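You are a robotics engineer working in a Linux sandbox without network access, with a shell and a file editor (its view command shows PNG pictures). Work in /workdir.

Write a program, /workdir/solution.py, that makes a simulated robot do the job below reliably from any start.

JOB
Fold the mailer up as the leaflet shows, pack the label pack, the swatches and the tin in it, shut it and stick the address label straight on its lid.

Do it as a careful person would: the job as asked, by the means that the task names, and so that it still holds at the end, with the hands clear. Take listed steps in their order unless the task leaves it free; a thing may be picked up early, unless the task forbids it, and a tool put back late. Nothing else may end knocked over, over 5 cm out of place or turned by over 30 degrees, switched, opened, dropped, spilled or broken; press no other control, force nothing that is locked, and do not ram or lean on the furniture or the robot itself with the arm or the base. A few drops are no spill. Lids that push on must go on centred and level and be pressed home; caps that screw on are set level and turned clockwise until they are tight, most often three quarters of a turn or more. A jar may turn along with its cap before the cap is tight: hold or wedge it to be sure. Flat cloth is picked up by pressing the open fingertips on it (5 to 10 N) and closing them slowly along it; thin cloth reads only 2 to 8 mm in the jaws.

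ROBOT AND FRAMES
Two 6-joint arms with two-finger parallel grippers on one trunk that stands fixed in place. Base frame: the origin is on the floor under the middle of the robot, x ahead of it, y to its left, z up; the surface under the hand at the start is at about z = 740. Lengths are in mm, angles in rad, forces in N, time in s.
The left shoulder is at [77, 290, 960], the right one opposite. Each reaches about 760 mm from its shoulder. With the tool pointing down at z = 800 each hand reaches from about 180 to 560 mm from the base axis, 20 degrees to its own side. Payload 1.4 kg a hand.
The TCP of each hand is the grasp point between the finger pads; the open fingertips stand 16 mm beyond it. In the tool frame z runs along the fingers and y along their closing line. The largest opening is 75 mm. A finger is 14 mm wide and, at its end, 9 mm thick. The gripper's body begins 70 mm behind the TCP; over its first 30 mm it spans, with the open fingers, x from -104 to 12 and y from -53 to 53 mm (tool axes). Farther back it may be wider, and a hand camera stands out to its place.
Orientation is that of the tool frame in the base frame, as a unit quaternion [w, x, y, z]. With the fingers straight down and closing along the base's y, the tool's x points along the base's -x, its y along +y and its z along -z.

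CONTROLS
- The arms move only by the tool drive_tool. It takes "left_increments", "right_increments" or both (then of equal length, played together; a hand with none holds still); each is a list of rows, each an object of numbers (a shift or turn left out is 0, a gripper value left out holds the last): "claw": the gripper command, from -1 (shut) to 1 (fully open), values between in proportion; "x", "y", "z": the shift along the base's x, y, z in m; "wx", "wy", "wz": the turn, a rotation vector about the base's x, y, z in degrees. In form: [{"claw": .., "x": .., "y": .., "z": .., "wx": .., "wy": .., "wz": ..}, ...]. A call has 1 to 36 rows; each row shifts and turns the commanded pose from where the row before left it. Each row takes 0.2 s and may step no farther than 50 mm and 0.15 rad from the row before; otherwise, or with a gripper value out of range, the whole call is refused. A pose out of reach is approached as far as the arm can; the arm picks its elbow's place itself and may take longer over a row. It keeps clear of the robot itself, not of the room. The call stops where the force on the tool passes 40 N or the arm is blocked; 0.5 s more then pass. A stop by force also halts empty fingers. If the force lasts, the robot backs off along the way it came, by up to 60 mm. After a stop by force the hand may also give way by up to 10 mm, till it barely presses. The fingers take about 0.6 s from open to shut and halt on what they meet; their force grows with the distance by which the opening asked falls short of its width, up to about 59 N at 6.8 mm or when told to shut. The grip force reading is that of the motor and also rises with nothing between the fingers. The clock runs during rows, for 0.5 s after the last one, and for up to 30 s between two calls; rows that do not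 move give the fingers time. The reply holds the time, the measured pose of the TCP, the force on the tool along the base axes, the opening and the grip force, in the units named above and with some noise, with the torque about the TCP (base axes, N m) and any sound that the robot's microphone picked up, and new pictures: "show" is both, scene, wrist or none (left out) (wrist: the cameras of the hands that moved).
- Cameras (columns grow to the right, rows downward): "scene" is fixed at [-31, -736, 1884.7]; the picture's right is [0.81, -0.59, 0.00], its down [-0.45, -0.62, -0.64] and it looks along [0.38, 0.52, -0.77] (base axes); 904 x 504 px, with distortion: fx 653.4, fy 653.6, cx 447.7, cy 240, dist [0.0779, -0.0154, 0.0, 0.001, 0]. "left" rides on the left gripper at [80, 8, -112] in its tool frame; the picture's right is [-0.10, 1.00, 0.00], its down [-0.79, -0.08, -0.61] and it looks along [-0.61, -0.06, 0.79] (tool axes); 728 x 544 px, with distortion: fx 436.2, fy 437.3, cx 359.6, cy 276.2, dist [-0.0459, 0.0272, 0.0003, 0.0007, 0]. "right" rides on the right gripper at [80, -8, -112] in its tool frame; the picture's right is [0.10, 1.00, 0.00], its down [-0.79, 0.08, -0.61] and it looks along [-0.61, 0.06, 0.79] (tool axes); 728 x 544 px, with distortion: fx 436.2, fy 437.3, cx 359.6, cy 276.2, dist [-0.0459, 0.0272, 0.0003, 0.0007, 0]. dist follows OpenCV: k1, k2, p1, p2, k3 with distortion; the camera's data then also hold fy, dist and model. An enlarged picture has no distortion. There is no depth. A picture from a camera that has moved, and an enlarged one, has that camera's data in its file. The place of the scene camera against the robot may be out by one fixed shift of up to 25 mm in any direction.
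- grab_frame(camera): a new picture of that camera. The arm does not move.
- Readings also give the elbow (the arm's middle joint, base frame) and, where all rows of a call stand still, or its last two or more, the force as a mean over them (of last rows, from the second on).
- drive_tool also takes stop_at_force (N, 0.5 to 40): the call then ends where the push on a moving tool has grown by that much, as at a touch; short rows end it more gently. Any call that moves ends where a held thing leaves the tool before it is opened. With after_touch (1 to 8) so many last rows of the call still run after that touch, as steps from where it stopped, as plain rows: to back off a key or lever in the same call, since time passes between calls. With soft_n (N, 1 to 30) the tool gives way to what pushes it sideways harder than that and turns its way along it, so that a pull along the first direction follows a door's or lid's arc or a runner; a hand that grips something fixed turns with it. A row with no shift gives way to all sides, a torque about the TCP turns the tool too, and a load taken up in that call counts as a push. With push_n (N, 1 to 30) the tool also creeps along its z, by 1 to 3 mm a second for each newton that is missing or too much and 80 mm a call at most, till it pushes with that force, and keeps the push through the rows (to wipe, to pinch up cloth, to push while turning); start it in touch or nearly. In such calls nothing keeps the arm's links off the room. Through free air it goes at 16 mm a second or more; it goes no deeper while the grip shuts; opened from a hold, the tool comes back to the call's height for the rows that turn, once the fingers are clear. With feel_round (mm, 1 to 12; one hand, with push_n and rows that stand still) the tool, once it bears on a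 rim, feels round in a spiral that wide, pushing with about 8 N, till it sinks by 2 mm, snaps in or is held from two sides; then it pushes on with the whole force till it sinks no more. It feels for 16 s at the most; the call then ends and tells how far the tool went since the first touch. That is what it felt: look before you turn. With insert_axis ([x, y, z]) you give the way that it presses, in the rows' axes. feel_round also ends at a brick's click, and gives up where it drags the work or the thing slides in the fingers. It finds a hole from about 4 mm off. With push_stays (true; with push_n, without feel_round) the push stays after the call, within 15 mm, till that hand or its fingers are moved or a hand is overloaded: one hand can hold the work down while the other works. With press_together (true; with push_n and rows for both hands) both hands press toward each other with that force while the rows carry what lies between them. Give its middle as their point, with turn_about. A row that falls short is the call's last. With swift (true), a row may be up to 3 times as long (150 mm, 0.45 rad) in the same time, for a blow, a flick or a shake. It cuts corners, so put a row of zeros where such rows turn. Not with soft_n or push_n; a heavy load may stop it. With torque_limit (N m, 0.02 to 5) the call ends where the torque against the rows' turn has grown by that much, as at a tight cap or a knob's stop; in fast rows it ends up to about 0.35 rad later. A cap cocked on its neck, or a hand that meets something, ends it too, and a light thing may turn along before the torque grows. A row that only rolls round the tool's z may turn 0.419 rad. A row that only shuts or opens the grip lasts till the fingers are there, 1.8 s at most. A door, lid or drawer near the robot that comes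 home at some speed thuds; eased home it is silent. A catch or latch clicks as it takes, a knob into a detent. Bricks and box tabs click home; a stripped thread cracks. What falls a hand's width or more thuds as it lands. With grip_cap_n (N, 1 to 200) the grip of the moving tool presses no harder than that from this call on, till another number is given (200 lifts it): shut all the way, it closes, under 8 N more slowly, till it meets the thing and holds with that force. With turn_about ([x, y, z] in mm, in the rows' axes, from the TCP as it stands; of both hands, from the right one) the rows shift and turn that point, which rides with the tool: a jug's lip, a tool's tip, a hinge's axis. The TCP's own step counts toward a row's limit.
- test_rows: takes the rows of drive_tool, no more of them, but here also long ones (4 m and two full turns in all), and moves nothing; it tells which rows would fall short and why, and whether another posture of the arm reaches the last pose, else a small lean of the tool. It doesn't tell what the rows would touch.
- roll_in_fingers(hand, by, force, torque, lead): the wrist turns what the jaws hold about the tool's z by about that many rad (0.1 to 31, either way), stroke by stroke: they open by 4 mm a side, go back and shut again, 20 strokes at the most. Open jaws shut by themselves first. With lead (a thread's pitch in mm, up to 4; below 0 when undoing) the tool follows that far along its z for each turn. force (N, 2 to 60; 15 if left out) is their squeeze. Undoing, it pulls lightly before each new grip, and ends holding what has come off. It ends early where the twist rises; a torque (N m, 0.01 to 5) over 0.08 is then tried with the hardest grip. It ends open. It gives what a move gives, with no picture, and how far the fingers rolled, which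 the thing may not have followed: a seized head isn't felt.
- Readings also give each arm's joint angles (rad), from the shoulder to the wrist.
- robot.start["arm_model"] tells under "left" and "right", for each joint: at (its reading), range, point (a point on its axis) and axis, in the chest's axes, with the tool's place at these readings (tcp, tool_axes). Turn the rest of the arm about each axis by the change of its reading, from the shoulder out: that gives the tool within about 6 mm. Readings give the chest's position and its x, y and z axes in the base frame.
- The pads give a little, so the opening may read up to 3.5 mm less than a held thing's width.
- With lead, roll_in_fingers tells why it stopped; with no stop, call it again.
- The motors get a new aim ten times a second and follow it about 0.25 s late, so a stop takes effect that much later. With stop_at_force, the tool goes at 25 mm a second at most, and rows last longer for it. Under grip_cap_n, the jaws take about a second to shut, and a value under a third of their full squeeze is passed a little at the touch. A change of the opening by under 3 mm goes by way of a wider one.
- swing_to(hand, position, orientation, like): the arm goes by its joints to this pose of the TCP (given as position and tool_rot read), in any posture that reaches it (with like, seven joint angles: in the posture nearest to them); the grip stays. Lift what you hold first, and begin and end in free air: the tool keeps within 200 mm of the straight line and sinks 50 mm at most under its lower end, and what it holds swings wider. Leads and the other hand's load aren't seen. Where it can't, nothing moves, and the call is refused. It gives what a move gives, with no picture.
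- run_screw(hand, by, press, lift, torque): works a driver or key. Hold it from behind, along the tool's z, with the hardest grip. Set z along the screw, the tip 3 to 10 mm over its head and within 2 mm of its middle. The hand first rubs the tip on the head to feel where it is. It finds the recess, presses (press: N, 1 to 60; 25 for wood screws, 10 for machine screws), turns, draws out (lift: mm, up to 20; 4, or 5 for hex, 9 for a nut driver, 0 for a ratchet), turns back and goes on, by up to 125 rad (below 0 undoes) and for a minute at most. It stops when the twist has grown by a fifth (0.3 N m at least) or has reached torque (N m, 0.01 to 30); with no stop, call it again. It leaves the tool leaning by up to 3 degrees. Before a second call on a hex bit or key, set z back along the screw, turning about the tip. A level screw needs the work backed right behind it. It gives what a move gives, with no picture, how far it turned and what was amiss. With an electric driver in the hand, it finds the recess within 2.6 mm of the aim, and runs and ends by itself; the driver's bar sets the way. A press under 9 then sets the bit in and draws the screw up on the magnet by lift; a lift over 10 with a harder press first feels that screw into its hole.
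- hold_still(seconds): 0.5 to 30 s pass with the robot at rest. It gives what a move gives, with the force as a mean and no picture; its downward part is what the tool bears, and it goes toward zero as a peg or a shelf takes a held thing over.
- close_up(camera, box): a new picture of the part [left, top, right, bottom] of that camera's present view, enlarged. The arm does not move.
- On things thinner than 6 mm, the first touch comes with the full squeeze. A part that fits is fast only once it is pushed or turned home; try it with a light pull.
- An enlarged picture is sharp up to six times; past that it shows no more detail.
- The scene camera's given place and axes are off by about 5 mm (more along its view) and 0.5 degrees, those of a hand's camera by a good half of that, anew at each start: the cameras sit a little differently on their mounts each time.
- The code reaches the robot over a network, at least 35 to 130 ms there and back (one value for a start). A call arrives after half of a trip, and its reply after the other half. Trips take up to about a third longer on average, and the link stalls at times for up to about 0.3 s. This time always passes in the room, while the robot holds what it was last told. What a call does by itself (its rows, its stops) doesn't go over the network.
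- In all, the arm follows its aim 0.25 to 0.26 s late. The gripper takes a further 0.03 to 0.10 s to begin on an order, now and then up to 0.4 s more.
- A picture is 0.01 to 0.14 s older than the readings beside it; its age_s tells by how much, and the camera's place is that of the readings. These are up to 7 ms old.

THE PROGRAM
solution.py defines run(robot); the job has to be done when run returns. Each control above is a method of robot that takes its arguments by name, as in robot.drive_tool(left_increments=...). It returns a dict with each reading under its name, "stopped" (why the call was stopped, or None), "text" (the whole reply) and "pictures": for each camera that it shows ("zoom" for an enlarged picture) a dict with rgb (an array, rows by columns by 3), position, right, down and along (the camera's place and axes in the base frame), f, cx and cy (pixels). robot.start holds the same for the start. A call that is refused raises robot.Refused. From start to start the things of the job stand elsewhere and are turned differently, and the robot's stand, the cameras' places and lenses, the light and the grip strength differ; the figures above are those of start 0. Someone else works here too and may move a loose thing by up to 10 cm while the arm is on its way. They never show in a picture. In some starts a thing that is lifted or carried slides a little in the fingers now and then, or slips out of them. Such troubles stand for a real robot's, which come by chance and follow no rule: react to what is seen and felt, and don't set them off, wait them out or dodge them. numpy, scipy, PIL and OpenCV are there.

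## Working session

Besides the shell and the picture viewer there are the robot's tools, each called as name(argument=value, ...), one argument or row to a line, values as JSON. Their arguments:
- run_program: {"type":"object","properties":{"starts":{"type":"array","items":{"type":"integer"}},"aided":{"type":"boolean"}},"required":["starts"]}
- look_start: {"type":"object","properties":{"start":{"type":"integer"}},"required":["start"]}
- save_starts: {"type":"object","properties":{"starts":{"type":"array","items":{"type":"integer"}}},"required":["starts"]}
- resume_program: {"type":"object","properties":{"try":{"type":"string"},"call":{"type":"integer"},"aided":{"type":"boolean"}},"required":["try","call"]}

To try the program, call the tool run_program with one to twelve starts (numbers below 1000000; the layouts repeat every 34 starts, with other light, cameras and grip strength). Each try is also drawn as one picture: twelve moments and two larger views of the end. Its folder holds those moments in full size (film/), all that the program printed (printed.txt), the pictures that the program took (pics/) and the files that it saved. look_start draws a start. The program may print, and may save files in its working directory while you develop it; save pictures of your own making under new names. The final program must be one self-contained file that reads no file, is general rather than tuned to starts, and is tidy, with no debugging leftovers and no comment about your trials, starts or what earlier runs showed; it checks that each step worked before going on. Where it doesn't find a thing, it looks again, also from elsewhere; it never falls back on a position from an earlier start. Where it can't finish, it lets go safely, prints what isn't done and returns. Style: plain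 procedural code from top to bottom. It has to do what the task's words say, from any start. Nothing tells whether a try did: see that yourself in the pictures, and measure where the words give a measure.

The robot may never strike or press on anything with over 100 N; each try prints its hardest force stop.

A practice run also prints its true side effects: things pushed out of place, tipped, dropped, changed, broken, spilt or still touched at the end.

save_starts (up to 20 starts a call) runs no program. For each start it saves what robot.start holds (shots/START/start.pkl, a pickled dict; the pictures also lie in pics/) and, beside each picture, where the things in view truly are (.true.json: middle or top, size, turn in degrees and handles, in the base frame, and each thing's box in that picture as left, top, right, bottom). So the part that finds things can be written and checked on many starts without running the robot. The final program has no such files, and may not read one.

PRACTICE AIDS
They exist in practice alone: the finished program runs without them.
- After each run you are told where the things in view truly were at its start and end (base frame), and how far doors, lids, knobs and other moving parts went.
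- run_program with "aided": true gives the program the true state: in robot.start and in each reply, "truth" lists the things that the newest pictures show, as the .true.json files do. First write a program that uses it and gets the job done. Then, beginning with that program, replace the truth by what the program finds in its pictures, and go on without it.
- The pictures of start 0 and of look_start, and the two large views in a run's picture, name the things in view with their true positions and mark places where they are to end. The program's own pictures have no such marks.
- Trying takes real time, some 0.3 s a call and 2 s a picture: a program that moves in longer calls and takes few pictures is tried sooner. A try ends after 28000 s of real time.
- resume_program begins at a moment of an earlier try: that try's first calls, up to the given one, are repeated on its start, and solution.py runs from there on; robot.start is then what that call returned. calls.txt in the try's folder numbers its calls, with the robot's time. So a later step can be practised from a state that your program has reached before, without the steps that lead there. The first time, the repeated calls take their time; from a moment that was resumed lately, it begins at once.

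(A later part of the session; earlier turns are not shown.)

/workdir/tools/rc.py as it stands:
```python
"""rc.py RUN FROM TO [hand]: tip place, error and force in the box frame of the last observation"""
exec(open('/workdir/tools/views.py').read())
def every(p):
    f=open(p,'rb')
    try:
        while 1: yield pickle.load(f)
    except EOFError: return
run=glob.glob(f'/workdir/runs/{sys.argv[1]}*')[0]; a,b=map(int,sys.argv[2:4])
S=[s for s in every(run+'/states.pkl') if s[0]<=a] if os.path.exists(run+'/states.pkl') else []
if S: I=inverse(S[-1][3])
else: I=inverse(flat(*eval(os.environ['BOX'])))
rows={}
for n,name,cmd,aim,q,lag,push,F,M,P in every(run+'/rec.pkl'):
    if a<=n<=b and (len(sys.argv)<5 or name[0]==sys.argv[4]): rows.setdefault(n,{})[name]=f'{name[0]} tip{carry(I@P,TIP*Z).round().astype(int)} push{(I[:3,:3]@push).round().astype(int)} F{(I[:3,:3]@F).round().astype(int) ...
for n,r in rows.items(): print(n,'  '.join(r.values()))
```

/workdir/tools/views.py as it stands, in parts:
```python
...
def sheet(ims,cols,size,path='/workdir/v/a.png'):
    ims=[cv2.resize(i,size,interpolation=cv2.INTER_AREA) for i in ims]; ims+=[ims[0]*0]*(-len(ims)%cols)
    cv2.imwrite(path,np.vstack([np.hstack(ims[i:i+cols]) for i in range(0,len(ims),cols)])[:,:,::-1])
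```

run_program(
  starts=[152,156,136,139,141,149,150,153],
  aided=true,
)

```text
start 152: the program ran to its end; ended at 1254 s after 731 calls; force stops 0; side effects: none; picture: runs/101_start152/film.png
truly, at the start (base frame, mm): mailer middle [443.0, -51.0, 741.0], turned -108.0 degrees; label pack middle [632.0, 241.0, 748.0], turned 166.0 degrees; mailer inside top [447.0, -52.0, 743.0], turned -108.0 degrees; swatches middle [427.0, 273.0, 748.0], turned 85.0 degrees; tin middle [677.0, -335.0, 748.0], turned 93.0 degrees; address label middle [446.0, -418.0, 815.0], turned -73.0 degrees; mailer front wall middle [357.0, -23.0, 741.0], turned to 0.0 degrees (shut 90.0, open 0.0); mailer left front ear middle [395.0, 92.0, 741.0], turned to -0.0 degrees (shut 90.0, open 0.0); mailer right front ear middle [321.0, -139.0, 741.0], turned to -0.0 degrees (shut 90.0, open 0.0); mailer right outer wall middle [403.0, -175.0, 741.0], turned to -0.0 degrees (shut 90.0, open 0.0); mailer right wall top middle [392.0, -208.0, 741.0], turned to 0.0 degrees (shut 90.0, open 0.0); mailer right inner wall middle [381.0, -240.0, 741.0], turned to 0.0 degrees (shut 90.0, open 0.0); mailer left outer wall middle [483.0, 73.0, 741.0], turned to -0.0 degrees (shut 90.0, open 0.0); mailer left wall top middle [494.0, 106.0, 741.0], turned to 0.0 degrees (shut 90.0, open 0.0); mailer right back ear middle [490.0, -194.0, 741.0], turned to 0.0 degrees (shut 90.0, open 0.0); mailer left inner wall middle [504.0, 138.0, 741.0], turned to 0.0 degrees (shut 90.0, open 0.0)
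truly, at the end (base frame, mm): mailer middle [418.0, -20.0, 741.0], turned -73.0 degrees; address label middle [425.0, -37.0, 804.0], turned -73.0 degrees; mailer right wall top middle [447.0, -110.0, 805.0], turned to 77.5 degrees (shut 90.0, open 0.0); label feeder middle [475.0, -409.0, 777.0], turned -73.0 degrees; mailer right outer wall middle [448.0, -113.0, 773.0], turned to 89.7 degrees (shut 90.0, open 0.0); mailer left wall top middle [389.0, 71.0, 805.0], turned to 78.3 degrees (shut 90.0, open 0.0); mailer right inner wall middle [446.0, -107.0, 775.0], turned to 102.7 degrees (shut 90.0, open 0.0); mailer right lid wing middle [447.0, -103.0, 779.0], turned to 87.9 degrees (shut 90.0, open 0.0); mailer left outer wall middle [388.0, 74.0, 773.0], turned to 89.7 degrees (shut 90.0, open 0.0); mailer left inner wall middle [391.0, 68.0, 775.0], turned to 101.3 degrees (shut 90.0, open 0.0); mailer right back ear middle [478.0, -100.0, 772.0], turned to 89.5 degrees (shut 90.0, open 0.0); mailer front wall middle [362.0, -37.0, 773.0], turned to 89.9 degrees (shut 90.0, open 0.0); mailer tuck flap middle [366.0, -36.0, 772.0], turned to 89.3 degrees (shut 90.0, open 0.0); mailer lid middle [420.0, -19.0, 802.0], turned to 92.6 degrees (shut 90.0, open 0.0); mailer back wall middle [474.0, -2.0, 773.0], turned to 89.7 degrees (shut 90.0, open 0.0)
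truly, parts that move: mailer front wall turns from 90 (shut) to 0 (open) degrees: 0 at the start, 0 to 156.9 on the way, 89.9 at the end; mailer left front ear turns from 90 (shut) to 0 (open) degrees: -0 at the start, -60.3 to 171.1 on the way, 89.5 at the end; mailer right front ear turns from 90 (shut) to 0 (open) degrees: -0 at the start, -64.4 to 168.5 on the way, 89.5 at the end; mailer right outer wall turns from 90 (shut) to 0 (open) degrees: -0 at the start, -0.5 to 90.5 on the way, 89.7 at the end; mailer right wall top turns from 90 (shut) to 0 (open) degrees: 0 at the start, 0 to 82.7 on the way, 77.5 at the end; mailer right inner wall turns from 90 (shut) to 0 (open) degrees: 0 at the start, 0 to 137.5 on the way, 102.7 at the end; mailer left outer wall turns from 90 (shut) to 0 (open) degrees: -0 at the start, -0.2 to 90.4 on the way, 89.7 at the end; mailer left wall top turns from 90 (shut) to 0 (open) degrees: 0 at the start, -0.1 to 83 on the way, 78.3 at the end

start 156: the program ran to its end; ended at 1237 s after 734 calls; force stops 0; side effects: none; picture: runs/101_start156/film.png
truly, at the start (base frame, mm): mailer middle [418.0, 111.0, 741.0], turned -90.0 degrees; label pack middle [443.0, 464.0, 748.0], turned 64.0 degrees; mailer inside top [422.0, 111.0, 743.0], turned -90.0 degrees; swatches middle [355.0, 424.0, 748.0], turned -79.0 degrees; tin middle [679.0, -48.0, 748.0], turned 143.0 degrees; address label middle [494.0, -282.0, 815.0], turned -104.0 degrees; mailer left front ear middle [329.0, 232.0, 741.0], turned to -0.0 degrees (shut 90.0, open 0.0); mailer left wall top middle [418.0, 276.0, 741.0], turned to 0.0 degrees (shut 90.0, open 0.0); mailer left outer wall middle [418.0, 241.0, 741.0], turned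 to -0.0 degrees (shut 90.0, open 0.0); mailer left inner wall middle [418.0, 310.0, 741.0], turned to 0.0 degrees (shut 90.0, open 0.0); mailer front wall middle [328.0, 111.0, 741.0], turned to 0.0 degrees (shut 90.0, open 0.0); label feeder middle [524.0, -290.0, 777.0], turned -104.0 degrees; mailer left back ear middle [507.0, 233.0, 741.0], turned to 0.0 degrees (shut 90.0, open 0.0); mailer back wall middle [509.0, 111.0, 741.0], turned to -0.0 degrees (shut 90.0, open 0.0); mailer right front ear middle [329.0, -10.0, 741.0], turned to -0.0 degrees (shut 90.0, open 0.0); mailer right inner wall middle [419.0, -88.0, 741.0], turned to 0.0 degrees (shut 90.0, open 0.0)
truly, at the end (base frame, mm): mailer middle [426.0, -20.0, 741.0], turned -75.0 degrees; address label middle [438.0, -37.0, 804.0], turned -75.0 degrees; mailer right wall top middle [452.0, -112.0, 805.0], turned to 76.6 degrees (shut 90.0, open 0.0); mailer right front ear middle [417.0, -121.0, 774.0], turned to 89.5 degrees (shut 90.0, open 0.0); label feeder middle [524.0, -290.0, 777.0], turned -104.0 degrees; mailer left wall top middle [401.0, 72.0, 805.0], turned to 78.1 degrees (shut 90.0, open 0.0); mailer right outer wall middle [453.0, -115.0, 773.0], turned to 89.7 degrees (shut 90.0, open 0.0); mailer right inner wall middle [451.0, -109.0, 775.0], turned to 103.6 degrees (shut 90.0, open 0.0); mailer right lid wing middle [458.0, -102.0, 779.0], turned to 87.9 degrees (shut 90.0, open 0.0); mailer left outer wall middle [400.0, 75.0, 773.0], turned to 89.6 degrees (shut 90.0, open 0.0); mailer left front ear middle [367.0, 62.0, 774.0], turned to 89.5 degrees (shut 90.0, open 0.0); mailer left inner wall middle [402.0, 68.0, 775.0], turned to 101.2 degrees (shut 90.0, open 0.0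); mailer left back ear middle [436.0, 81.0, 774.0], turned to 89.5 degrees (shut 90.0, open 0.0); mailer right back ear middle [487.0, -102.0, 774.0], turned to 89.5 degrees (shut 90.0, open 0.0); mailer front wall middle [367.0, -36.0, 773.0], turned to 84.3 degrees (shut 90.0, open 0.0); mailer tuck flap middle [377.0, -34.0, 772.0], turned to 81.0 degrees (shut 90.0, open 0.0)
truly, parts that move: mailer left front ear turns from 90 (shut) to 0 (open) degrees: -0 at the start, -64.3 to 172 on the way, 89.5 at the end; mailer left wall top turns from 90 (shut) to 0 (open) degrees: 0 at the start, -0.5 to 82.4 on the way, 78.1 at the end; mailer left outer wall turns from 90 (shut) to 0 (open) degrees: -0 at the start, -4.6 to 90.4 on the way, 89.6 at the end; mailer left inner wall turns from 90 (shut) to 0 (open) degrees: 0 at the start, -0.2 to 128.4 on the way, 101.2 at the end; mailer front wall turns from 90 (shut) to 0 (open) degrees: 0 at the start, 0 to 157 on the way, 84.3 at the end; mailer left back ear turns from 90 (shut) to 0 (open) degrees: 0 at the start, 0 to 172 on the way, 89.5 at the end; mailer back wall turns from 90 (shut) to 0 (open) degrees: -0 at the start, -0.1 to 92.3 on the way, 83.6 at the end; mailer right front ear turns from 90 (shut) to 0 (open) degrees: -0 at the start, -58.8 to 171.6 on the way, 89.5 at the end

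start 136: the program ran to its end; ended at 1289 s after 732 calls; force stops 0; side effects: none; picture: runs/101_start136/film.png
truly, at the start (base frame, mm): mailer middle [450.0, 24.0, 741.0], turned 167.0 degrees; label pack middle [448.0, 242.0, 748.0], turned 98.0 degrees; mailer inside top [449.0, 20.0, 743.0], turned 167.0 degrees; swatches middle [414.0, 346.0, 748.0], turned -128.0 degrees; tin middle [407.0, -391.0, 748.0], turned 54.0 degrees; address label middle [615.0, -348.0, 815.0], turned -60.0 degrees; mailer right lid wing middle [303.0, -127.0, 741.0], turned to 0.0 degrees (shut 90.0, open 0.0); mailer right front ear middle [352.0, 138.0, 741.0], turned to -0.0 degrees (shut 90.0, open 0.0); mailer right back ear middle [312.0, -36.0, 741.0], turned to 0.0 degrees (shut 90.0, open 0.0); mailer lid middle [410.0, -151.0, 741.0], turned to -0.0 degrees (shut 90.0, open 0.0); mailer right outer wall middle [323.0, 53.0, 741.0], turned to -0.0 degrees (shut 90.0, open 0.0); mailer front wall middle [470.0, 112.0, 741.0], turned to 0.0 degrees (shut 90.0, open 0.0); mailer right wall top middle [289.0, 61.0, 741.0], turned to -0.0 degrees (shut 90.0, open 0.0); mailer tuck flap middle [392.0, -234.0, 741.0], turned to -0.0 degrees (shut 90.0, open 0.0); mailer back wall middle [430.0, -64.0, 741.0], turned to -0.0 degrees (shut 90.0, open 0.0); mailer right inner wall middle [256.0, 68.0, 741.0], turned to -0.0 degrees (shut 90.0, open 0.0)
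truly, at the end (base frame, mm): mailer middle [428.0, -23.0, 741.0], turned -76.0 degrees; address label middle [451.0, -39.0, 804.0], turned -76.0 degrees; mailer right front ear middle [417.0, -124.0, 774.0], turned to 89.5 degrees (shut 90.0, open 0.0); mailer right wall top middle [452.0, -116.0, 805.0], turned to 77.0 degrees (shut 90.0, open 0.0); mailer left wall top middle [405.0, 69.0, 805.0], turned to 78.6 degrees (shut 90.0, open 0.0); mailer right outer wall middle [452.0, -119.0, 773.0], turned to 89.7 degrees (shut 90.0, open 0.0); mailer left outer wall middle [404.0, 72.0, 773.0], turned to 89.7 degrees (shut 90.0, open 0.0); mailer right inner wall middle [451.0, -112.0, 775.0], turned to 103.2 degrees (shut 90.0, open 0.0); mailer left front ear middle [370.0, 60.0, 774.0], turned to 89.5 degrees (shut 90.0, open 0.0); mailer left inner wall middle [406.0, 66.0, 775.0], turned to 101.4 degrees (shut 90.0, open 0.0); mailer left lid wing middle [416.0, 64.0, 779.0], turned to 88.2 degrees (shut 90.0, open 0.0); mailer left back ear middle [441.0, 78.0, 774.0], turned to 89.5 degrees (shut 90.0, open 0.0); mailer right lid wing middle [458.0, -106.0, 779.0], turned to 87.9 degrees (shut 90.0, open 0.0); mailer right back ear middle [487.0, -107.0, 774.0], turned to 89.5 degrees (shut 90.0, open 0.0); mailer front wall middle [368.0, -38.0, 773.0], turned to 83.9 degrees (shut 90.0, open 0.0); mailer tuck flap middle [382.0, -35.0, 772.0], turned to 88.8 degrees (shut 90.0, open 0.0)
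truly, parts that move: mailer right lid wing turns from 90 (shut) to 0 (open) degrees: 0 at the start, -2.6 to 89 on the way, 87.9 at the end; mailer right front ear turns from 90 (shut) to 0 (open) degrees: -0 at the start, -61.7 to 171.9 on the way, 89.5 at the end; mailer right back ear turns from 90 (shut) to 0 (open) degrees: 0 at the start, 0 to 172 on the way, 89.5 at the end; mailer lid turns from 90 (shut) to 0 (open) degrees: -0 at the start, -8.5 to 98.8 on the way, 98.6 at the end; mailer right outer wall turns from 90 (shut) to 0 (open) degrees: -0 at the start, -0.2 to 90.4 on the way, 89.7 at the end; mailer front wall turns from 90 (shut) to 0 (open) degrees: 0 at the start, 0 to 157 on the way, 83.9 at the end; mailer right wall top turns from 90 (shut) to 0 (open) degrees: -0 at the start, -1 to 84.9 on the way, 77 at the end; mailer tuck flap turns from 90 (shut) to 0 (open) degrees: -0 at the start, -0.2 to 157.8 on the way, 88.8 at the end

start 139: the program ran to its end; ended at 1238 s after 749 calls; force stops 0; side effects: none; picture: runs/101_start139/film.png
truly, at the start (base frame, mm): mailer middle [464.0, -72.0, 741.0], turned 20.0 degrees; label pack middle [337.0, 272.0, 748.0], turned -124.0 degrees; mailer inside top [462.0, -68.0, 743.0], turned 20.0 degrees; swatches middle [443.0, 329.0, 748.0], turned 133.0 degrees; tin middle [315.0, -261.0, 748.0], turned -34.0 degrees; address label middle [486.0, -433.0, 815.0], turned -78.0 degrees; mailer left front ear middle [380.0, -197.0, 741.0], turned to -0.0 degrees (shut 90.0, open 0.0); mailer left outer wall middle [342.0, -116.0, 741.0], turned to -0.0 degrees (shut 90.0, open 0.0); mailer left wall top middle [309.0, -128.0, 741.0], turned to 0.0 degrees (shut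 90.0, open 0.0); mailer left lid wing middle [299.0, 60.0, 741.0], turned to 0.0 degrees (shut 90.0, open 0.0); mailer tuck flap middle [373.0, 177.0, 741.0], turned to -0.0 degrees (shut 90.0, open 0.0); mailer left inner wall middle [277.0, -140.0, 741.0], turned to 0.0 degrees (shut 90.0, open 0.0); mailer lid middle [403.0, 97.0, 741.0], turned to -0.0 degrees (shut 90.0, open 0.0); mailer front wall middle [495.0, -157.0, 741.0], turned to 0.0 degrees (shut 90.0, open 0.0); mailer left back ear middle [319.0, -29.0, 741.0], turned to 0.0 degrees (shut 90.0, open 0.0); mailer back wall middle [433.0, 13.0, 741.0], turned to -0.0 degrees (shut 90.0, open 0.0)
truly, at the end (base frame, mm): mailer middle [437.0, -22.0, 741.0], turned -76.0 degrees; address label middle [440.0, -45.0, 804.0], turned -76.0 degrees; mailer right wall top middle [460.0, -114.0, 805.0], turned to 77.2 degrees (shut 90.0, open 0.0); mailer right front ear middle [428.0, -122.0, 772.0], turned to 89.5 degrees (shut 90.0, open 0.0); mailer left wall top middle [414.0, 70.0, 805.0], turned to 78.0 degrees (shut 90.0, open 0.0); mailer right outer wall middle [461.0, -117.0, 773.0], turned to 89.8 degrees (shut 90.0, open 0.0); mailer right inner wall middle [459.0, -111.0, 775.0], turned to 103.0 degrees (shut 90.0, open 0.0); mailer right lid wing middle [460.0, -107.0, 779.0], turned to 87.9 degrees (shut 90.0, open 0.0); label feeder middle [516.0, -426.0, 777.0], turned -78.0 degrees; mailer left outer wall middle [413.0, 73.0, 773.0], turned to 89.7 degrees (shut 90.0, open 0.0); mailer left inner wall middle [414.0, 67.0, 775.0], turned to 101.7 degrees (shut 90.0, open 0.0); mailer right back ear middle [492.0, -106.0, 772.0], turned to 89.6 degrees (shut 90.0, open 0.0); mailer front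 wall middle [379.0, -37.0, 773.0], turned to 89.6 degrees (shut 90.0, open 0.0); mailer tuck flap middle [387.0, -35.0, 772.0], turned to 96.6 degrees (shut 90.0, open 0.0); mailer lid middle [438.0, -22.0, 802.0], turned to 92.2 degrees (shut 90.0, open 0.0); mailer back wall middle [494.0, -8.0, 773.0], turned to 90.2 degrees (shut 90.0, open 0.0)
truly, parts that move: mailer left front ear turns from 90 (shut) to 0 (open) degrees: -0 at the start, -66.2 to 172 on the way, 89.5 at the end; mailer left outer wall turns from 90 (shut) to 0 (open) degrees: -0 at the start, -0.1 to 90.5 on the way, 89.7 at the end; mailer left wall top turns from 90 (shut) to 0 (open) degrees: 0 at the start, -0.9 to 83.5 on the way, 78 at the end; mailer left lid wing turns from 90 (shut) to 0 (open) degrees: 0 at the start, -2.7 to 89.6 on the way, 88.5 at the end; mailer tuck flap turns from 90 (shut) to 0 (open) degrees: -0 at the start, -0.1 to 165.1 on the way, 96.6 at the end; mailer left inner wall turns from 90 (shut) to 0 (open) degrees: 0 at the start, -0.3 to 129.2 on the way, 101.7 at the end; mailer lid turns from 90 (shut) to 0 (open) degrees: -0 at the start, -9.7 to 98.1 on the way, 92.2 at the end; mailer front wall turns from 90 (shut) to 0 (open) degrees: 0 at the start, 0 to 157.7 on the way, 89.6 at the end

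start 141: the program ran to its end; ended at 1265 s after 755 calls; force stops 3, the hardest at 47 N; side effects: none; picture: runs/101_start141/film.png
truly, at the start (base frame, mm): mailer middle [421.0, 36.0, 741.0], turned -116.0 degrees; label pack middle [383.0, 343.0, 748.0], turned -179.0 degrees; mailer inside top [424.0, 35.0, 743.0], turned -116.0 degrees; swatches middle [301.0, 245.0, 748.0], turned 50.0 degrees; address label middle [517.0, -293.0, 815.0], turned -109.0 degrees; mailer front wall middle [340.0, 76.0, 741.0], turned to 0.0 degrees (shut 90.0, open 0.0); mailer left front ear middle [394.0, 184.0, 741.0], turned to -0.0 degrees (shut 90.0, open 0.0); mailer right inner wall middle [333.0, -143.0, 741.0], turned to 0.0 degrees (shut 90.0, open 0.0); mailer right wall top middle [348.0, -112.0, 741.0], turned to 0.0 degrees (shut 90.0, open 0.0); mailer right front ear middle [287.0, -33.0, 741.0], turned to -0.0 degrees (shut 90.0, open 0.0); mailer right outer wall middle [363.0, -80.0, 741.0], turned to -0.0 degrees (shut 90.0, open 0.0); mailer left outer wall middle [478.0, 153.0, 741.0], turned to -0.0 degrees (shut 90.0, open 0.0); mailer right back ear middle [447.0, -112.0, 741.0], turned to 0.0 degrees (shut 90.0, open 0.0); mailer left wall top middle [493.0, 185.0, 741.0], turned to 0.0 degrees (shut 90.0, open 0.0); mailer back wall middle [502.0, -3.0, 741.0], turned to -0.0 degrees (shut 90.0, open 0.0); mailer left inner wall middle [508.0, 215.0, 741.0], turned to 0.0 degrees (shut 90.0, open 0.0)
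truly, at the end (base frame, mm): mailer middle [420.0, -16.0, 741.0], turned -74.0 degrees; address label middle [426.0, -34.0, 804.0], turned -74.0 degrees; mailer right wall top middle [445.0, -108.0, 805.0], turned to 82.0 degrees (shut 90.0, open 0.0); mailer right front ear middle [414.0, -117.0, 772.0], turned to 89.5 degrees (shut 90.0, open 0.0); mailer left wall top middle [394.0, 76.0, 805.0], turned to 80.1 degrees (shut 90.0, open 0.0); mailer right outer wall middle [446.0, -111.0, 773.0], turned to 89.6 degrees (shut 90.0, open 0.0); mailer right lid wing middle [444.0, -100.0, 779.0], turned to 89.0 degrees (shut 90.0, open 0.0); mailer right inner wall middle [444.0, -104.0, 774.0], turned to 97.3 degrees (shut 90.0, open 0.0); label feeder middle [546.0, -303.0, 777.0], turned -109.0 degrees; mailer left outer wall middle [393.0, 79.0, 773.0], turned to 89.6 degrees (shut 90.0, open 0.0); mailer left inner wall middle [395.0, 72.0, 775.0], turned to 99.1 degrees (shut 90.0, open 0.0); mailer left lid wing middle [397.0, 68.0, 779.0], turned to 89.0 degrees (shut 90.0, open 0.0); mailer right back ear middle [476.0, -99.0, 771.0], turned to 89.5 degrees (shut 90.0, open 0.0); mailer front wall middle [362.0, -32.0, 773.0], turned to 89.4 degrees (shut 90.0, open 0.0); mailer tuck flap middle [365.0, -31.0, 772.0], turned to 88.3 degrees (shut 90.0, open 0.0); mailer lid middle [420.0, -16.0, 802.0], turned to 91.3 degrees (shut 90.0, open 0.0)
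truly, parts that move: mailer front wall turns from 90 (shut) to 0 (open) degrees: 0 at the start, 0 to 157.7 on the way, 89.4 at the end; mailer left front ear turns from 90 (shut) to 0 (open) degrees: -0 at the start, -60.5 to 171.6 on the way, 89.5 at the end; mailer right inner wall turns from 90 (shut) to 0 (open) degrees: 0 at the start, -0.2 to 129.3 on the way, 97.3 at the end; mailer right wall top turns from 90 (shut) to 0 (open) degrees: 0 at the start, -0.1 to 85.3 on the way, 82 at the end; mailer right front ear turns from 90 (shut) to 0 (open) degrees: -0 at the start, -66.5 to 170 on the way, 89.5 at the end; mailer right outer wall turns from 90 (shut) to 0 (open) degrees: -0 at the start, -0.2 to 90.6 on the way, 89.6 at the end; mailer left outer wall turns from 90 (shut) to 0 (open) degrees: -0 at the start, -0.2 to 90.4 on the way, 89.6 at the end; mailer right back ear turns from 90 (shut) to 0 (open) degrees: 0 at the start, 0 to 172 on the way, 89.5 at the end

start 149: the program ran to its end; ended at 1274 s after 750 calls; force stops 1, the hardest at 40 N; side effects: none; picture: runs/101_start149/film.png
truly, at the start (base frame, mm): mailer middle [475.0, 42.0, 741.0], turned 99.0 degrees; label pack middle [368.0, 338.0, 748.0], turned 8.0 degrees; mailer inside top [471.0, 42.0, 743.0], turned 99.0 degrees; swatches middle [490.0, 406.0, 748.0], turned 56.0 degrees; tin middle [364.0, -236.0, 748.0], turned -159.0 degrees; address label middle [497.0, -323.0, 815.0], turned -114.0 degrees; mailer left lid wing middle [315.0, -96.0, 741.0], turned to 0.0 degrees (shut 90.0, open 0.0); mailer right back ear middle [367.0, 147.0, 741.0], turned to 0.0 degrees (shut 90.0, open 0.0); mailer left back ear middle [406.0, -92.0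, 741.0], turned to 0.0 degrees (shut 90.0, open 0.0); mailer right lid wing middle [279.0, 122.0, 741.0], turned to 0.0 degrees (shut 90.0, open 0.0); mailer right wall top middle [448.0, 205.0, 741.0], turned to 0.0 degrees (shut 90.0, open 0.0); mailer right outer wall middle [454.0, 171.0, 741.0], turned to -0.0 degrees (shut 90.0, open 0.0); mailer right inner wall middle [442.0, 239.0, 741.0], turned to 0.0 degrees (shut 90.0, open 0.0); mailer lid middle [297.0, 13.0, 741.0], turned to -0.0 degrees (shut 90.0, open 0.0); mailer tuck flap middle [213.0, 0.0, 741.0], turned to -0.0 degrees (shut 90.0, open 0.0); mailer back wall middle [385.0, 28.0, 741.0], turned to -0.0 degrees (shut 90.0, open 0.0)
truly, at the end (base frame, mm): mailer middle [445.0, -14.0, 741.0], turned -76.0 degrees; address label middle [448.0, -36.0, 804.0], turned -77.0 degrees; label feeder middle [525.0, -335.0, 777.0], turned -114.0 degrees; mailer left wall top middle [422.0, 78.0, 805.0], turned to 78.2 degrees (shut 90.0, open 0.0); mailer right wall top middle [468.0, -106.0, 805.0], turned to 77.3 degrees (shut 90.0, open 0.0); mailer right front ear middle [436.0, -114.0, 772.0], turned to 89.5 degrees (shut 90.0, open 0.0); mailer left outer wall middle [421.0, 82.0, 773.0], turned to 89.7 degrees (shut 90.0, open 0.0); mailer left inner wall middle [423.0, 75.0, 775.0], turned to 101.7 degrees (shut 90.0, open 0.0); mailer right outer wall middle [469.0, -109.0, 773.0], turned to 89.8 degrees (shut 90.0, open 0.0); mailer right inner wall middle [467.0, -103.0, 775.0], turned to 103.0 degrees (shut 90.0, open 0.0); mailer right lid wing middle [467.0, -99.0, 779.0], turned to 87.9 degrees (shut 90.0, open 0.0); mailer right back ear middle [499.0, -98.0, 771.0], turned to 89.6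 degrees (shut 90.0, open 0.0); mailer front wall middle [387.0, -28.0, 773.0], turned to 89.3 degrees (shut 90.0, open 0.0); mailer tuck flap middle [393.0, -27.0, 772.0], turned to 92.5 degrees (shut 90.0, open 0.0); mailer lid middle [446.0, -14.0, 802.0], turned to 91.7 degrees (shut 90.0, open 0.0); mailer back wall middle [502.0, 0.0, 773.0], turned to 90.6 degrees (shut 90.0, open 0.0)
truly, parts that move: mailer left lid wing turns from 90 (shut) to 0 (open) degrees: 0 at the start, -3.6 to 89.7 on the way, 88.3 at the end; mailer right back ear turns from 90 (shut) to 0 (open) degrees: 0 at the start, 0 to 172 on the way, 89.6 at the end; mailer left back ear turns from 90 (shut) to 0 (open) degrees: 0 at the start, 0 to 172 on the way, 89.6 at the end; mailer right lid wing turns from 90 (shut) to 0 (open) degrees: 0 at the start, -3.1 to 88.7 on the way, 87.9 at the end; mailer right wall top turns from 90 (shut) to 0 (open) degrees: 0 at the start, -0.3 to 84.5 on the way, 77.3 at the end; mailer right outer wall turns from 90 (shut) to 0 (open) degrees: -0 at the start, -0.2 to 90.5 on the way, 89.8 at the end; mailer right inner wall turns from 90 (shut) to 0 (open) degrees: 0 at the start, 0 to 136.4 on the way, 103 at the end; mailer lid turns from 90 (shut) to 0 (open) degrees: -0 at the start, -9.3 to 98.3 on the way, 91.7 at the end

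start 150: the program ran to its end; ended at 1192 s after 682 calls; force stops 0; side effects: none; picture: runs/101_start150/film.png
truly, at the start (base frame, mm): mailer middle [562.0, -14.0, 741.0], turned 99.0 degrees; label pack middle [472.0, 347.0, 748.0], turned -95.0 degrees; mailer inside top [558.0, -15.0, 743.0], turned 99.0 degrees; swatches middle [386.0, 224.0, 748.0], turned -103.0 degrees; tin middle [359.0, -366.0, 748.0], turned 155.0 degrees; address label middle [536.0, -475.0, 815.0], turned -71.0 degrees; mailer right lid wing middle [368.0, 68.0, 741.0], turned to 0.0 degrees (shut 90.0, open 0.0); mailer right back ear middle [456.0, 92.0, 741.0], turned to 0.0 degrees (shut 90.0, open 0.0); mailer tuck flap middle [300.0, -53.0, 741.0], turned to -0.0 degrees (shut 90.0, open 0.0); mailer lid middle [385.0, -41.0, 741.0], turned to -0.0 degrees (shut 90.0, open 0.0); mailer back wall middle [472.0, -28.0, 741.0], turned to -0.0 degrees (shut 90.0, open 0.0); mailer right wall top middle [538.0, 149.0, 741.0], turned to 0.0 degrees (shut 90.0, open 0.0); mailer right outer wall middle [543.0, 114.0, 741.0], turned to -0.0 degrees (shut 90.0, open 0.0); mailer right inner wall middle [533.0, 183.0, 741.0], turned to 0.0 degrees (shut 90.0, open 0.0); mailer left lid wing middle [400.0, -150.0, 741.0], turned to 0.0 degrees (shut 90.0, open 0.0); mailer left back ear middle [492.0, -147.0, 741.0], turned to 0.0 degrees (shut 90.0, open 0.0)
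truly, at the end (base frame, mm): mailer middle [424.0, -12.0, 741.0], turned -77.0 degrees; address label middle [423.0, -36.0, 804.0], turned -76.0 degrees; mailer right wall top middle [445.0, -105.0, 805.0], turned to 76.7 degrees (shut 90.0, open 0.0); mailer right front ear middle [413.0, -113.0, 772.0], turned to 89.5 degrees (shut 90.0, open 0.0); mailer left wall top middle [402.0, 80.0, 805.0], turned to 77.2 degrees (shut 90.0, open 0.0); mailer right outer wall middle [446.0, -108.0, 773.0], turned to 89.8 degrees (shut 90.0, open 0.0); mailer right inner wall middle [445.0, -102.0, 775.0], turned to 103.5 degrees (shut 90.0, open 0.0); mailer right lid wing middle [448.0, -97.0, 779.0], turned to 87.9 degrees (shut 90.0, open 0.0); mailer left outer wall middle [401.0, 83.0, 773.0], turned to 89.7 degrees (shut 90.0, open 0.0); mailer left inner wall middle [403.0, 77.0, 775.0], turned to 102.3 degrees (shut 90.0, open 0.0); mailer right back ear middle [479.0, -97.0, 773.0], turned to 89.5 degrees (shut 90.0, open 0.0); mailer front wall middle [366.0, -26.0, 773.0], turned to 89.3 degrees (shut 90.0, open 0.0); mailer tuck flap middle [373.0, -24.0, 772.0], turned to 88.9 degrees (shut 90.0, open 0.0); mailer lid middle [428.0, -11.0, 802.0], turned to 94.9 degrees (shut 90.0, open 0.0); label feeder middle [565.0, -465.0, 777.0], turned -71.0 degrees; mailer back wall middle [482.0, 1.0, 773.0], turned to 87.4 degrees (shut 90.0, open 0.0)
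truly, parts that move: mailer right lid wing turns from 90 (shut) to 0 (open) degrees: 0 at the start, -2.2 to 89 on the way, 87.9 at the end; mailer right back ear turns from 90 (shut) to 0 (open) degrees: 0 at the start, 0 to 172 on the way, 89.5 at the end; mailer tuck flap turns from 90 (shut) to 0 (open) degrees: -0 at the start, -0.2 to 155 on the way, 88.9 at the end; mailer lid turns from 90 (shut) to 0 (open) degrees: -0 at the start, -11.7 to 98.8 on the way, 94.9 at the end; mailer back wall turns from 90 (shut) to 0 (open) degrees: -0 at the start, -0.1 to 92.3 on the way, 87.4 at the end; mailer right wall top turns from 90 (shut) to 0 (open) degrees: 0 at the start, -0.5 to 82.9 on the way, 76.7 at the end; mailer right outer wall turns from 90 (shut) to 0 (open) degrees: -0 at the start, -0.2 to 90.5 on the way, 89.8 at the end; mailer right inner wall turns from 90 (shut) to 0 (open) degrees: 0 at the start, 0 to 134.4 on the way, 103.5 at the end

start 153: the program ran to its end; ended at 1228 s after 734 calls; force stops 0; side effects: none; picture: runs/101_start153/film.png
truly, at the start (base frame, mm): mailer middle [459.0, 16.0, 741.0], turned 55.0 degrees; label pack middle [425.0, 398.0, 748.0], turned -42.0 degrees; mailer inside top [456.0, 18.0, 743.0], turned 55.0 degrees; swatches middle [306.0, 317.0, 748.0], turned -153.0 degrees; tin middle [406.0, -274.0, 748.0], turned -79.0 degrees; address label middle [642.0, -398.0, 815.0], turned -62.0 degrees; mailer left inner wall middle [346.0, -148.0, 741.0], turned to 0.0 degrees (shut 90.0, open 0.0); mailer left wall top middle [366.0, -120.0, 741.0], turned to 0.0 degrees (shut 90.0, open 0.0); mailer left outer wall middle [386.0, -91.0, 741.0], turned to -0.0 degrees (shut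 90.0, open 0.0); mailer left back ear middle [317.0, -33.0, 741.0], turned to 0.0 degrees (shut 90.0, open 0.0); mailer left front ear middle [464.0, -134.0, 741.0], turned to -0.0 degrees (shut 90.0, open 0.0); mailer left lid wing middle [248.0, 27.0, 741.0], turned to 0.0 degrees (shut 90.0, open 0.0); mailer lid middle [312.0, 118.0, 741.0], turned to -0.0 degrees (shut 90.0, open 0.0); mailer tuck flap middle [242.0, 166.0, 741.0], turned to -0.0 degrees (shut 90.0, open 0.0); mailer right lid wing middle [374.0, 209.0, 741.0], turned to 0.0 degrees (shut 90.0, open 0.0); mailer back wall middle [385.0, 67.0, 741.0], turned to -0.0 degrees (shut 90.0, open 0.0)
truly, at the end (base frame, mm): mailer middle [455.0, -9.0, 741.0], turned -74.0 degrees; address label middle [469.0, -31.0, 803.0], turned -75.0 degrees; mailer left wall top middle [429.0, 82.0, 805.0], turned to 79.0 degrees (shut 90.0, open 0.0); mailer right front ear middle [445.0, -111.0, 775.0], turned to 89.9 degrees (shut 90.0, open 0.0); mailer right wall top middle [481.0, -101.0, 805.0], turned to 78.1 degrees (shut 90.0, open 0.0); mailer left outer wall middle [428.0, 85.0, 773.0], turned to 89.6 degrees (shut 90.0, open 0.0); mailer left front ear middle [394.0, 72.0, 775.0], turned to 89.9 degrees (shut 90.0, open 0.0); mailer left inner wall middle [430.0, 79.0, 775.0], turned to 100.3 degrees (shut 90.0, open 0.0); mailer right outer wall middle [482.0, -104.0, 773.0], turned to 89.7 degrees (shut 90.0, open 0.0); mailer left back ear middle [465.0, 92.0, 775.0], turned to 89.9 degrees (shut 90.0, open 0.0); mailer right inner wall middle [480.0, -98.0, 775.0], turned to 101.3 degrees (shut 90.0, open 0.0); mailer right lid wing middle [488.0, -91.0, 778.0], turned to 88.9 degrees (shut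 90.0, open 0.0); mailer right back ear middle [516.0, -91.0, 775.0], turned to 89.9 degrees (shut 90.0, open 0.0); mailer front wall middle [394.0, -26.0, 773.0], turned to 83.0 degrees (shut 90.0, open 0.0); mailer tuck flap middle [405.0, -23.0, 772.0], turned to 79.2 degrees (shut 90.0, open 0.0); mailer lid middle [464.0, -7.0, 802.0], turned to 99.3 degrees (shut 90.0, open 0.0)
truly, parts that move: mailer left inner wall turns from 90 (shut) to 0 (open) degrees: 0 at the start, -0.4 to 126 on the way, 100.3 at the end; mailer left wall top turns from 90 (shut) to 0 (open) degrees: 0 at the start, 0 to 83.5 on the way, 79 at the end; mailer left outer wall turns from 90 (shut) to 0 (open) degrees: -0 at the start, -0.2 to 90.4 on the way, 89.6 at the end; mailer left back ear turns from 90 (shut) to 0 (open) degrees: 0 at the start, 0 to 172 on the way, 89.9 at the end; mailer left front ear turns from 90 (shut) to 0 (open) degrees: -0 at the start, -61.2 to 171.9 on the way, 89.9 at the end; mailer left lid wing turns from 90 (shut) to 0 (open) degrees: 0 at the start, -4.7 to 89.1 on the way, 89.1 at the end; mailer lid turns from 90 (shut) to 0 (open) degrees: -0 at the start, -9.8 to 99.4 on the way, 99.3 at the end; mailer tuck flap turns from 90 (shut) to 0 (open) degrees: -0 at the start, -0.2 to 154.3 on the way, 79.2 at the end
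```

```bash
cd /workdir; ./ov 101 'again'
cp -r src src_ctx17b
```

```text
## 136 (layout 0)
   [46 66s] survey 22 edge 256 first [400. 25.] 180 0 second [385.  0.] -94 [1, 2, 2, 4]
   [700 1225s] final label 0.82 [ 1.6 10.7 -0.3] 0.1
   [725 1273s] final label 0.51 [-15.6  9.3 20.3] -1.8
   [729 1278s] SAID Giving up: the address label does not lie straight in its place. Not done: stick the address label on.
   [732 1289s] END F=84 B~83 L~99 T=89 lP=79 lW=88 rP=77 rW=88 box=[428, -23, 741],-76,t0
    label-goal [ 0.9  9.2 64. ] 0.0 [62. 66.]
## 139 (layout 3)
   [46 62s] survey 21 edge 184 first [370. -85.] 0 50 second [365. -30.] -88 [1, 2, 1, 2]
   [719 1188s] final label 0.86 [ 3.7 -1.5 0. ] -0.8
   [744 1229s] final label 0.82 [ 4.1 -0.7 -0.7] 0.4
   [748 1233s] SAID The mailer is folded, packed, shut and labelled.
   [749 1233s] END F=90 B=90 L=92 T=97 lP=78 lW~88 rP=77 rW=88 box=[437, -22, 741],-76,t0
    label-goal [ 2.8 -3.6 64. ] 0.0 [61. 66.]
## 141 (layout 5)
   [46 62s] survey 21 edge 256 first [400. 105.] 180 0 second [385. 60.] -94 [1, 1, 3, 2]
   [89 150s] slide stopped
   [479 832s] TROUBLE pack ('label pack',) stopped in row 5 (left hand): 47 N (the reading
   [725 1205s] final label 0.95 [-1.6 1.3 1.2] -0.5
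   [750 1251s] final label 0.89 [ 0.  1.3 -1.9] -0.5
   [754 1256s] SAID The mailer is folded, packed, shut and labelled.
   [755 1256s] END F=89 B~91 L=91 T=88 lP=80 lW=89 rP=82 rW=89 box=[420, -16, 741],-74,t0
    label-goal [-1.   0.8 64. ] 0.0 [62. 66.]
## 149 (layout 13)
   [46 64s] survey 22 edge 240 first [370. 45.] 180 0 second [385. 50.] -100 [2, 3, 1, 3]
   [720 1223s] final label 0.91 [ 4.1 -1.4 -0. ] -1.1
   [745 1264s] final label 0.82 [ 4.4 -0.1 -0.8] -0.7
   [749 1269s] SAID The mailer is folded, packed, shut and labelled.
   [750 1269s] END F=89 B=91 L=92 T=92 lP=78 lW~88 rP=77 rW=88 box=[445, -14, 741],-76,t0
    label-goal [ 1.8 -3.4 64. ] -1.0 [61. 66.]
## 150 (layout 14)
   [46 63s] survey 20 edge 292 first [400. 25.] 180 0 second [385. -20.] -94 [2, 2, 3, 4]
   [652 1141s] final label 1.0 [ 3. -8.9 1.1] 1.4
   [677 1182s] final label 0.89 [ 3.6 -8.9 -0.1] 1.3
   [681 1187s] SAID The mailer is folded, packed, shut and labelled.
   [682 1187s] END F=89 B=87 L=95 T=89 lP=77 lW~89 rP=77 rW=88 box=[424, -12, 741],-77,t0
    label-goal [  3.2 -10.5  64. ] 1.0 [61. 66.]
## 152 (layout 16)
   [46 64s] survey 21 edge 296 first [400. 25.] 180 0 second [385. 10.] -94 [3, 1, 2, 1]
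   [701 1203s] final label 0.9 [-1.4 1. -0. ] -1.4
   [726 1244s] final label 0.82 [-1.  1.5 -0.9] -0.7
   [730 1249s] SAID The mailer is folded, packed, shut and labelled.
   [731 1249s] END F=90 B=90 L=93 T=89 lP=78 lW~89 rP=78 rW=88 box=[418, -20, 741],-73,t0
    label-goal [-1.3 -0.5 64. ] 0.0 [62. 66.]
## 153 (layout 17)
   [46 62s] survey 21 edge 244 first [400. -25.] 0 0 second [385. -20.] -94 [2, 2, 4, 6]
   [704 1169s] final label 0.88 [5.3 0.5 0.4] -1.2
   [729 1214s] final label 0.93 [4.4 0.6 1. ] -0.1
   [733 1218s] SAID The mailer is folded, packed, shut and labelled.
   [734 1218s] END F=83 B~83 L=99 T=79 lP=79 lW~89 rP=78 rW=89 box=[455, -9, 741],-74,t0
    label-goal [ 4.4 -1.8 63. ] -1.0 [61. 66.]
## 156 (layout 20)
   [46 62s] survey 20 edge 300 first [415. 35.] 0 0 second [385. 80.] -100 [2, 1, 1, 2]
   [704 1182s] final label 1.0 [-0.2 -0.2 1.3] 0.1
   [729 1224s] final label 0.99 [-0. -0.1 1. ] -0.2
   [733 1228s] SAID The mailer is folded, packed, shut and labelled.
   [734 1228s] END F=84 B~84 L~99 T=81 lP=78 lW~89 rP=77 rW=88 box=[426, -20, 741],-75,t0
    label-goal [-0.9 -2.  64. ] 0.0 [61. 66.]
```

```bash
cd /workdir && ./sl 101_start136 640 735 200 | grep -v "~ "; echo; ./sl 101_start150 595 685 200 | grep -v "~ "
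```

```text
[641 1131s] label fit 0.91 [ 2.   0.8 -0.1]
[641 1131s] label vs truth [-0.9 -2.   0.6] -0.3
[652 1145s] gripped  r:tip[371.8  82.   87.4] err[-0.2  1.7 12. ] F[1.1 0.  1.8] w0 F=90 B~84 L=82 T=93 lW=88 rW=88 box=[423, -22, 741],-78,t0
[666 1164s] hangs 1.0 [ 0.3 52.  17.8] -0.8
[666 1164s]    label-goal [  1.7  10.7 124. ] -1.0 [ 92. 156.]
[673 1172s] down  r:tip[ 18.3 -27.3  92.7] err[1.2 0.7 3. ] F[1.9 0.7 3.3] w0 F=90 B=84 L=86 T=93 lW=89 rW=88 box=[425, -20, 741],-78,t0
[673 1172s]    label-goal [ 1.   2.7 81. ] -1.0 [67. 95.]
[687 1201s] peeled under [  1.8 -62.   -9.9] upper [  1.3 -26.4 -14.5] F [-0.1  2.9  2.3]
[688 1204s] free under [ -1.  -64.3  66.3] upper [ -1.3 -28.7  61.5] F [ 0.5 -1.  -1.6]
[688 1204s]    label-goal [ 1.   2.7 81. ] -1.0 [67. 95.]
[692 1212s] ==> (426,-12,-75) sh0.77 lid:97 tuck:78!92 t-:84!80 i-:96!100 t+:84!78 i+:96!102
[700 1225s] final label 0.82 [ 1.6 10.7 -0.3] 0.1
[700 1225s]    label-goal [ 0.7  9.6 64. ] 1.0 [62. 66.]
[704 1230s] ==> (427,-12,-75) sh0.76 tuck:77!92 t-:85!80 i-:96!100 t+:84!78 i+:96!102
[717 1256s] ==> (432,-14,-75) sh0.74 lid:100 tuck:74 t-:85!79 i-:96!101 t+:84!77 i+:96!103
[725 1273s] final label 0.51 [-15.6   9.3  20.3] -1.8
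[725 1273s]    label-goal [ 0.9  9.2 64. ] 0.0 [62. 66.]
[729 1278s] ==> (432,-14,-75) sh0.74 lid:100 tuck:74 t-:85!79 i-:96!101 t+:84!77 i+:96!103
[729 1278s] SAID Giving up: the address label does not lie straight in its place. Not done: stick the address label on.
[732 1289s] END F=84 B~83 L~99 T=89 lW=88 rW=88 box=[428, -23, 741],-76,t0

[597 1053s] label fit 0.98 [1.4 0.6 1.2]
[597 1053s] label vs truth [1.4 4.2 1.7] 0.9
[606 1065s] gripped  r:tip[484.5 -64.8  88.2] err[ 1.9  2.  11.7] F[ 1.1 -2.   1.8] w0 F=89 B=84 L=87 T=90 lW=89 rW~88 box=[436, -6, 741],-75,t0
[621 1084s] hangs 1.0 [-4.9 52.2 22.1] -0.0
[621 1084s]    label-goal [ -0.7  10.3 125. ] 0.0 [ 93. 156.]
[625 1090s] down  r:tip[ 21.7 -28.   91.4] err[0.8 0.4 5. ] F[0.  0.1 3.3] w0 F=89 B=84 L=88 T=90 lW=89 rW=88 box=[438, -5, 741],-75,t0
[625 1090s]    label-goal [ 2.5 -0.9 80. ] -1.0 [67. 94.]
[639 1119s] peeled under [  4.9 -64.7  -6.6] upper [  4.9 -29.6 -11.6] F [-0.9  3.4  3.2]
[640 1121s] free under [  1.1 -62.7  68.6] upper [  1.1 -27.2  64. ] F [-0.1  0.9 -1.7]
[640 1121s]    label-goal [ 2.5 -0.9 80. ] -1.0 [67. 94.]
[644 1129s] ==> (430,-9,-78) sh0.74 lid:100 tuck:86 t-:82!78 i-:94!102 t+:83!77 i+:95!103
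[652 1141s] final label 1.0 [ 3.  -8.9  1.1] 1.4
[652 1141s]    label-goal [  3.2 -10.5  64. ] 1.0 [62. 66.]
[656 1146s] ==> (431,-9,-77) sh0.75 t-:82!78 i-:94!102 t+:83!77 i+:95!103
[669 1170s] ==> (418,-16,-77) sh0.76 front:94!89 lid:96 tuck:85 t-:83!77 i-:94!102 t+:83!77 i+:95!104
[677 1182s] final label 0.89 [ 3.6 -8.9 -0.1] 1.3
[677 1182s]    label-goal [  3.2 -10.5  64. ] 1.0 [61. 66.]
[681 1187s] ==> (418,-16,-77) sh0.75 front:94!89 lid:96 tuck:78!89 t-:83!77 i-:94!102 t+:83!77 i+:94!104
[681 1187s] SAID The mailer is folded, packed, shut and labelled.
[682 1187s] END F=89 B=87 L=95 T=89 lW~89 rW=88 box=[424, -12, 741],-77,t0
```

```bash
cd /workdir && ./sl 101_start141 425 500 210; python3 -W ignore tools/rc.py 101_start141 462 479 l; python3 - <<'E'
exec(open('/workdir/tools/views.py').read())
ims=[cv2.imread(f)[:,:,::-1] for r in ('101_start136','101_start150') for f in sorted(glob.glob(f'runs/{r}/s*spot.jpg'))]
sheet(ims,3,(480,360))
E
```

```text
[425 752s] ==> (378,67,-89) sh0.86 back:83 lid:-1
[435 773s] rolled  l:tip[-82.6  37.8  22.6] err[ 7.8 -6.2 -7.1] F[0.6 1.3 1.6] w19 r:tip[100.3  26.2  10.3] err[-1.7 -7.4 -6.7] F[-2.2  0.8  8.9] w17 F~85 B~84 L~-1 lW~-2 rW~-1 box=[380, 62, 741],-93,t0
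[436 774s]    ~ stopped in row 5 (right hand): the force on the tool passed its limit at 40 N (the readings are from after the stop); the commanded pose is now the measured one
[439 778s]    ~ stopped in row 2 (left hand): the held thing left the tool; the commanded pose is now the measured one
[443 780s] 31  l:tip[-81.8  40.6  20.3] err[ 0.5 -0.4 -0.1] F[-0.  -0.4 -0.1] w18 F~85 B~84 L~-1 lW~-2 rW~-1 box=[382, 62, 742],-92,t0
[445 782s] set  l:tip[-85.3  40.   14.6] err[10.9 -5.  -3.4] F[ 1.7 -4.7 14.2] w18 F~85 B~84 L~-1 lW~-2 rW~-1 box=[382, 62, 741],-92,t0
[448 785s] 27  l:tip[-86.   37.5   8.8] err[10.3 -7.5 -7.2] F[-5.3 -5.6 31. ] w8 F~85 B~84 L~-1 lW~-2 rW~-1 box=[384, 59, 741],-91,t0
[449 786s]    ~ heard: click, click
[452 789s] 33  l:tip[-88.6  36.8   5.1] err[  7.7  -8.2 -11. ] F[ 0.4 -2.6 26.5] w14 F~85 B~84 L~-1 lW~-2 rW~-1 box=[384, 59, 741],-91,t0
[461 802s] ==> (391,58,-91) sh0.85 back:84 lid:-2
[472 821s] ==> (384,-1,-89) sh0.78
[477 830s]    ~ stopped in row 5 (left hand): the force on the tool passed its limit at 47 N (the readings are from after the stop) (hand on the robot's body); the commanded pose is now the measured one
[479 832s] TROUBLE pack ('label pack',) the arm was stopped: stopped in row 5 (left hand): the force on the tool passed its limit at 47 N (the reading
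[486 840s] ==> (384,2,-90) sh0.79 lid:-2 tuck:2 w-:-1 w+:-3
462 l tip[-24 -61 105] push[0 0 0] F[ 0 -2 -1] w45.0
463 l tip[-31 -64  39] push[0 0 0] F[0 1 0] w45.0
464 l tip[-29 -61  38] push[0 0 0] F[-2 -2  2] w45.0
465 l tip[-31 -59  39] push[0 0 0] F[ 0 -1 -1] w45.0
466 l tip[-30 -58  39] push[0 0 0] F[1 0 0] w2.6
467 l tip[ 28 -64  40] push[0 0 0] F[-3 -1  0] w2.6
468 l tip[ 30 -61 111] push[0 0 0] F[ 0 -1 -2] w40.5
469 l tip[-224  -49  214] push[0 0 0] F[0 1 1] w74.6
470 l tip[-224  -50  213] push[0 0 0] F[-1  3  0] w74.6
473 l tip[-272 -101   73] push[0 0 0] F[1 1 0] w74.6
474 l tip[-274  -96   76] push[0 0 0] F[0 3 0] w74.6
476 l tip[-276  -82   29] push[0 0 0] F[ 0 -2 15] w74.6
477 l tip[-275  -86   22] push[0 0 0] F[1 3 2] w74.6
478 l tip[-275  -86   22] push[0 0 0] F[-1  0  2] w74.6
479 l tip[-275  -86   22] push[0 0 0] F[-1  0  2] w74.6
```

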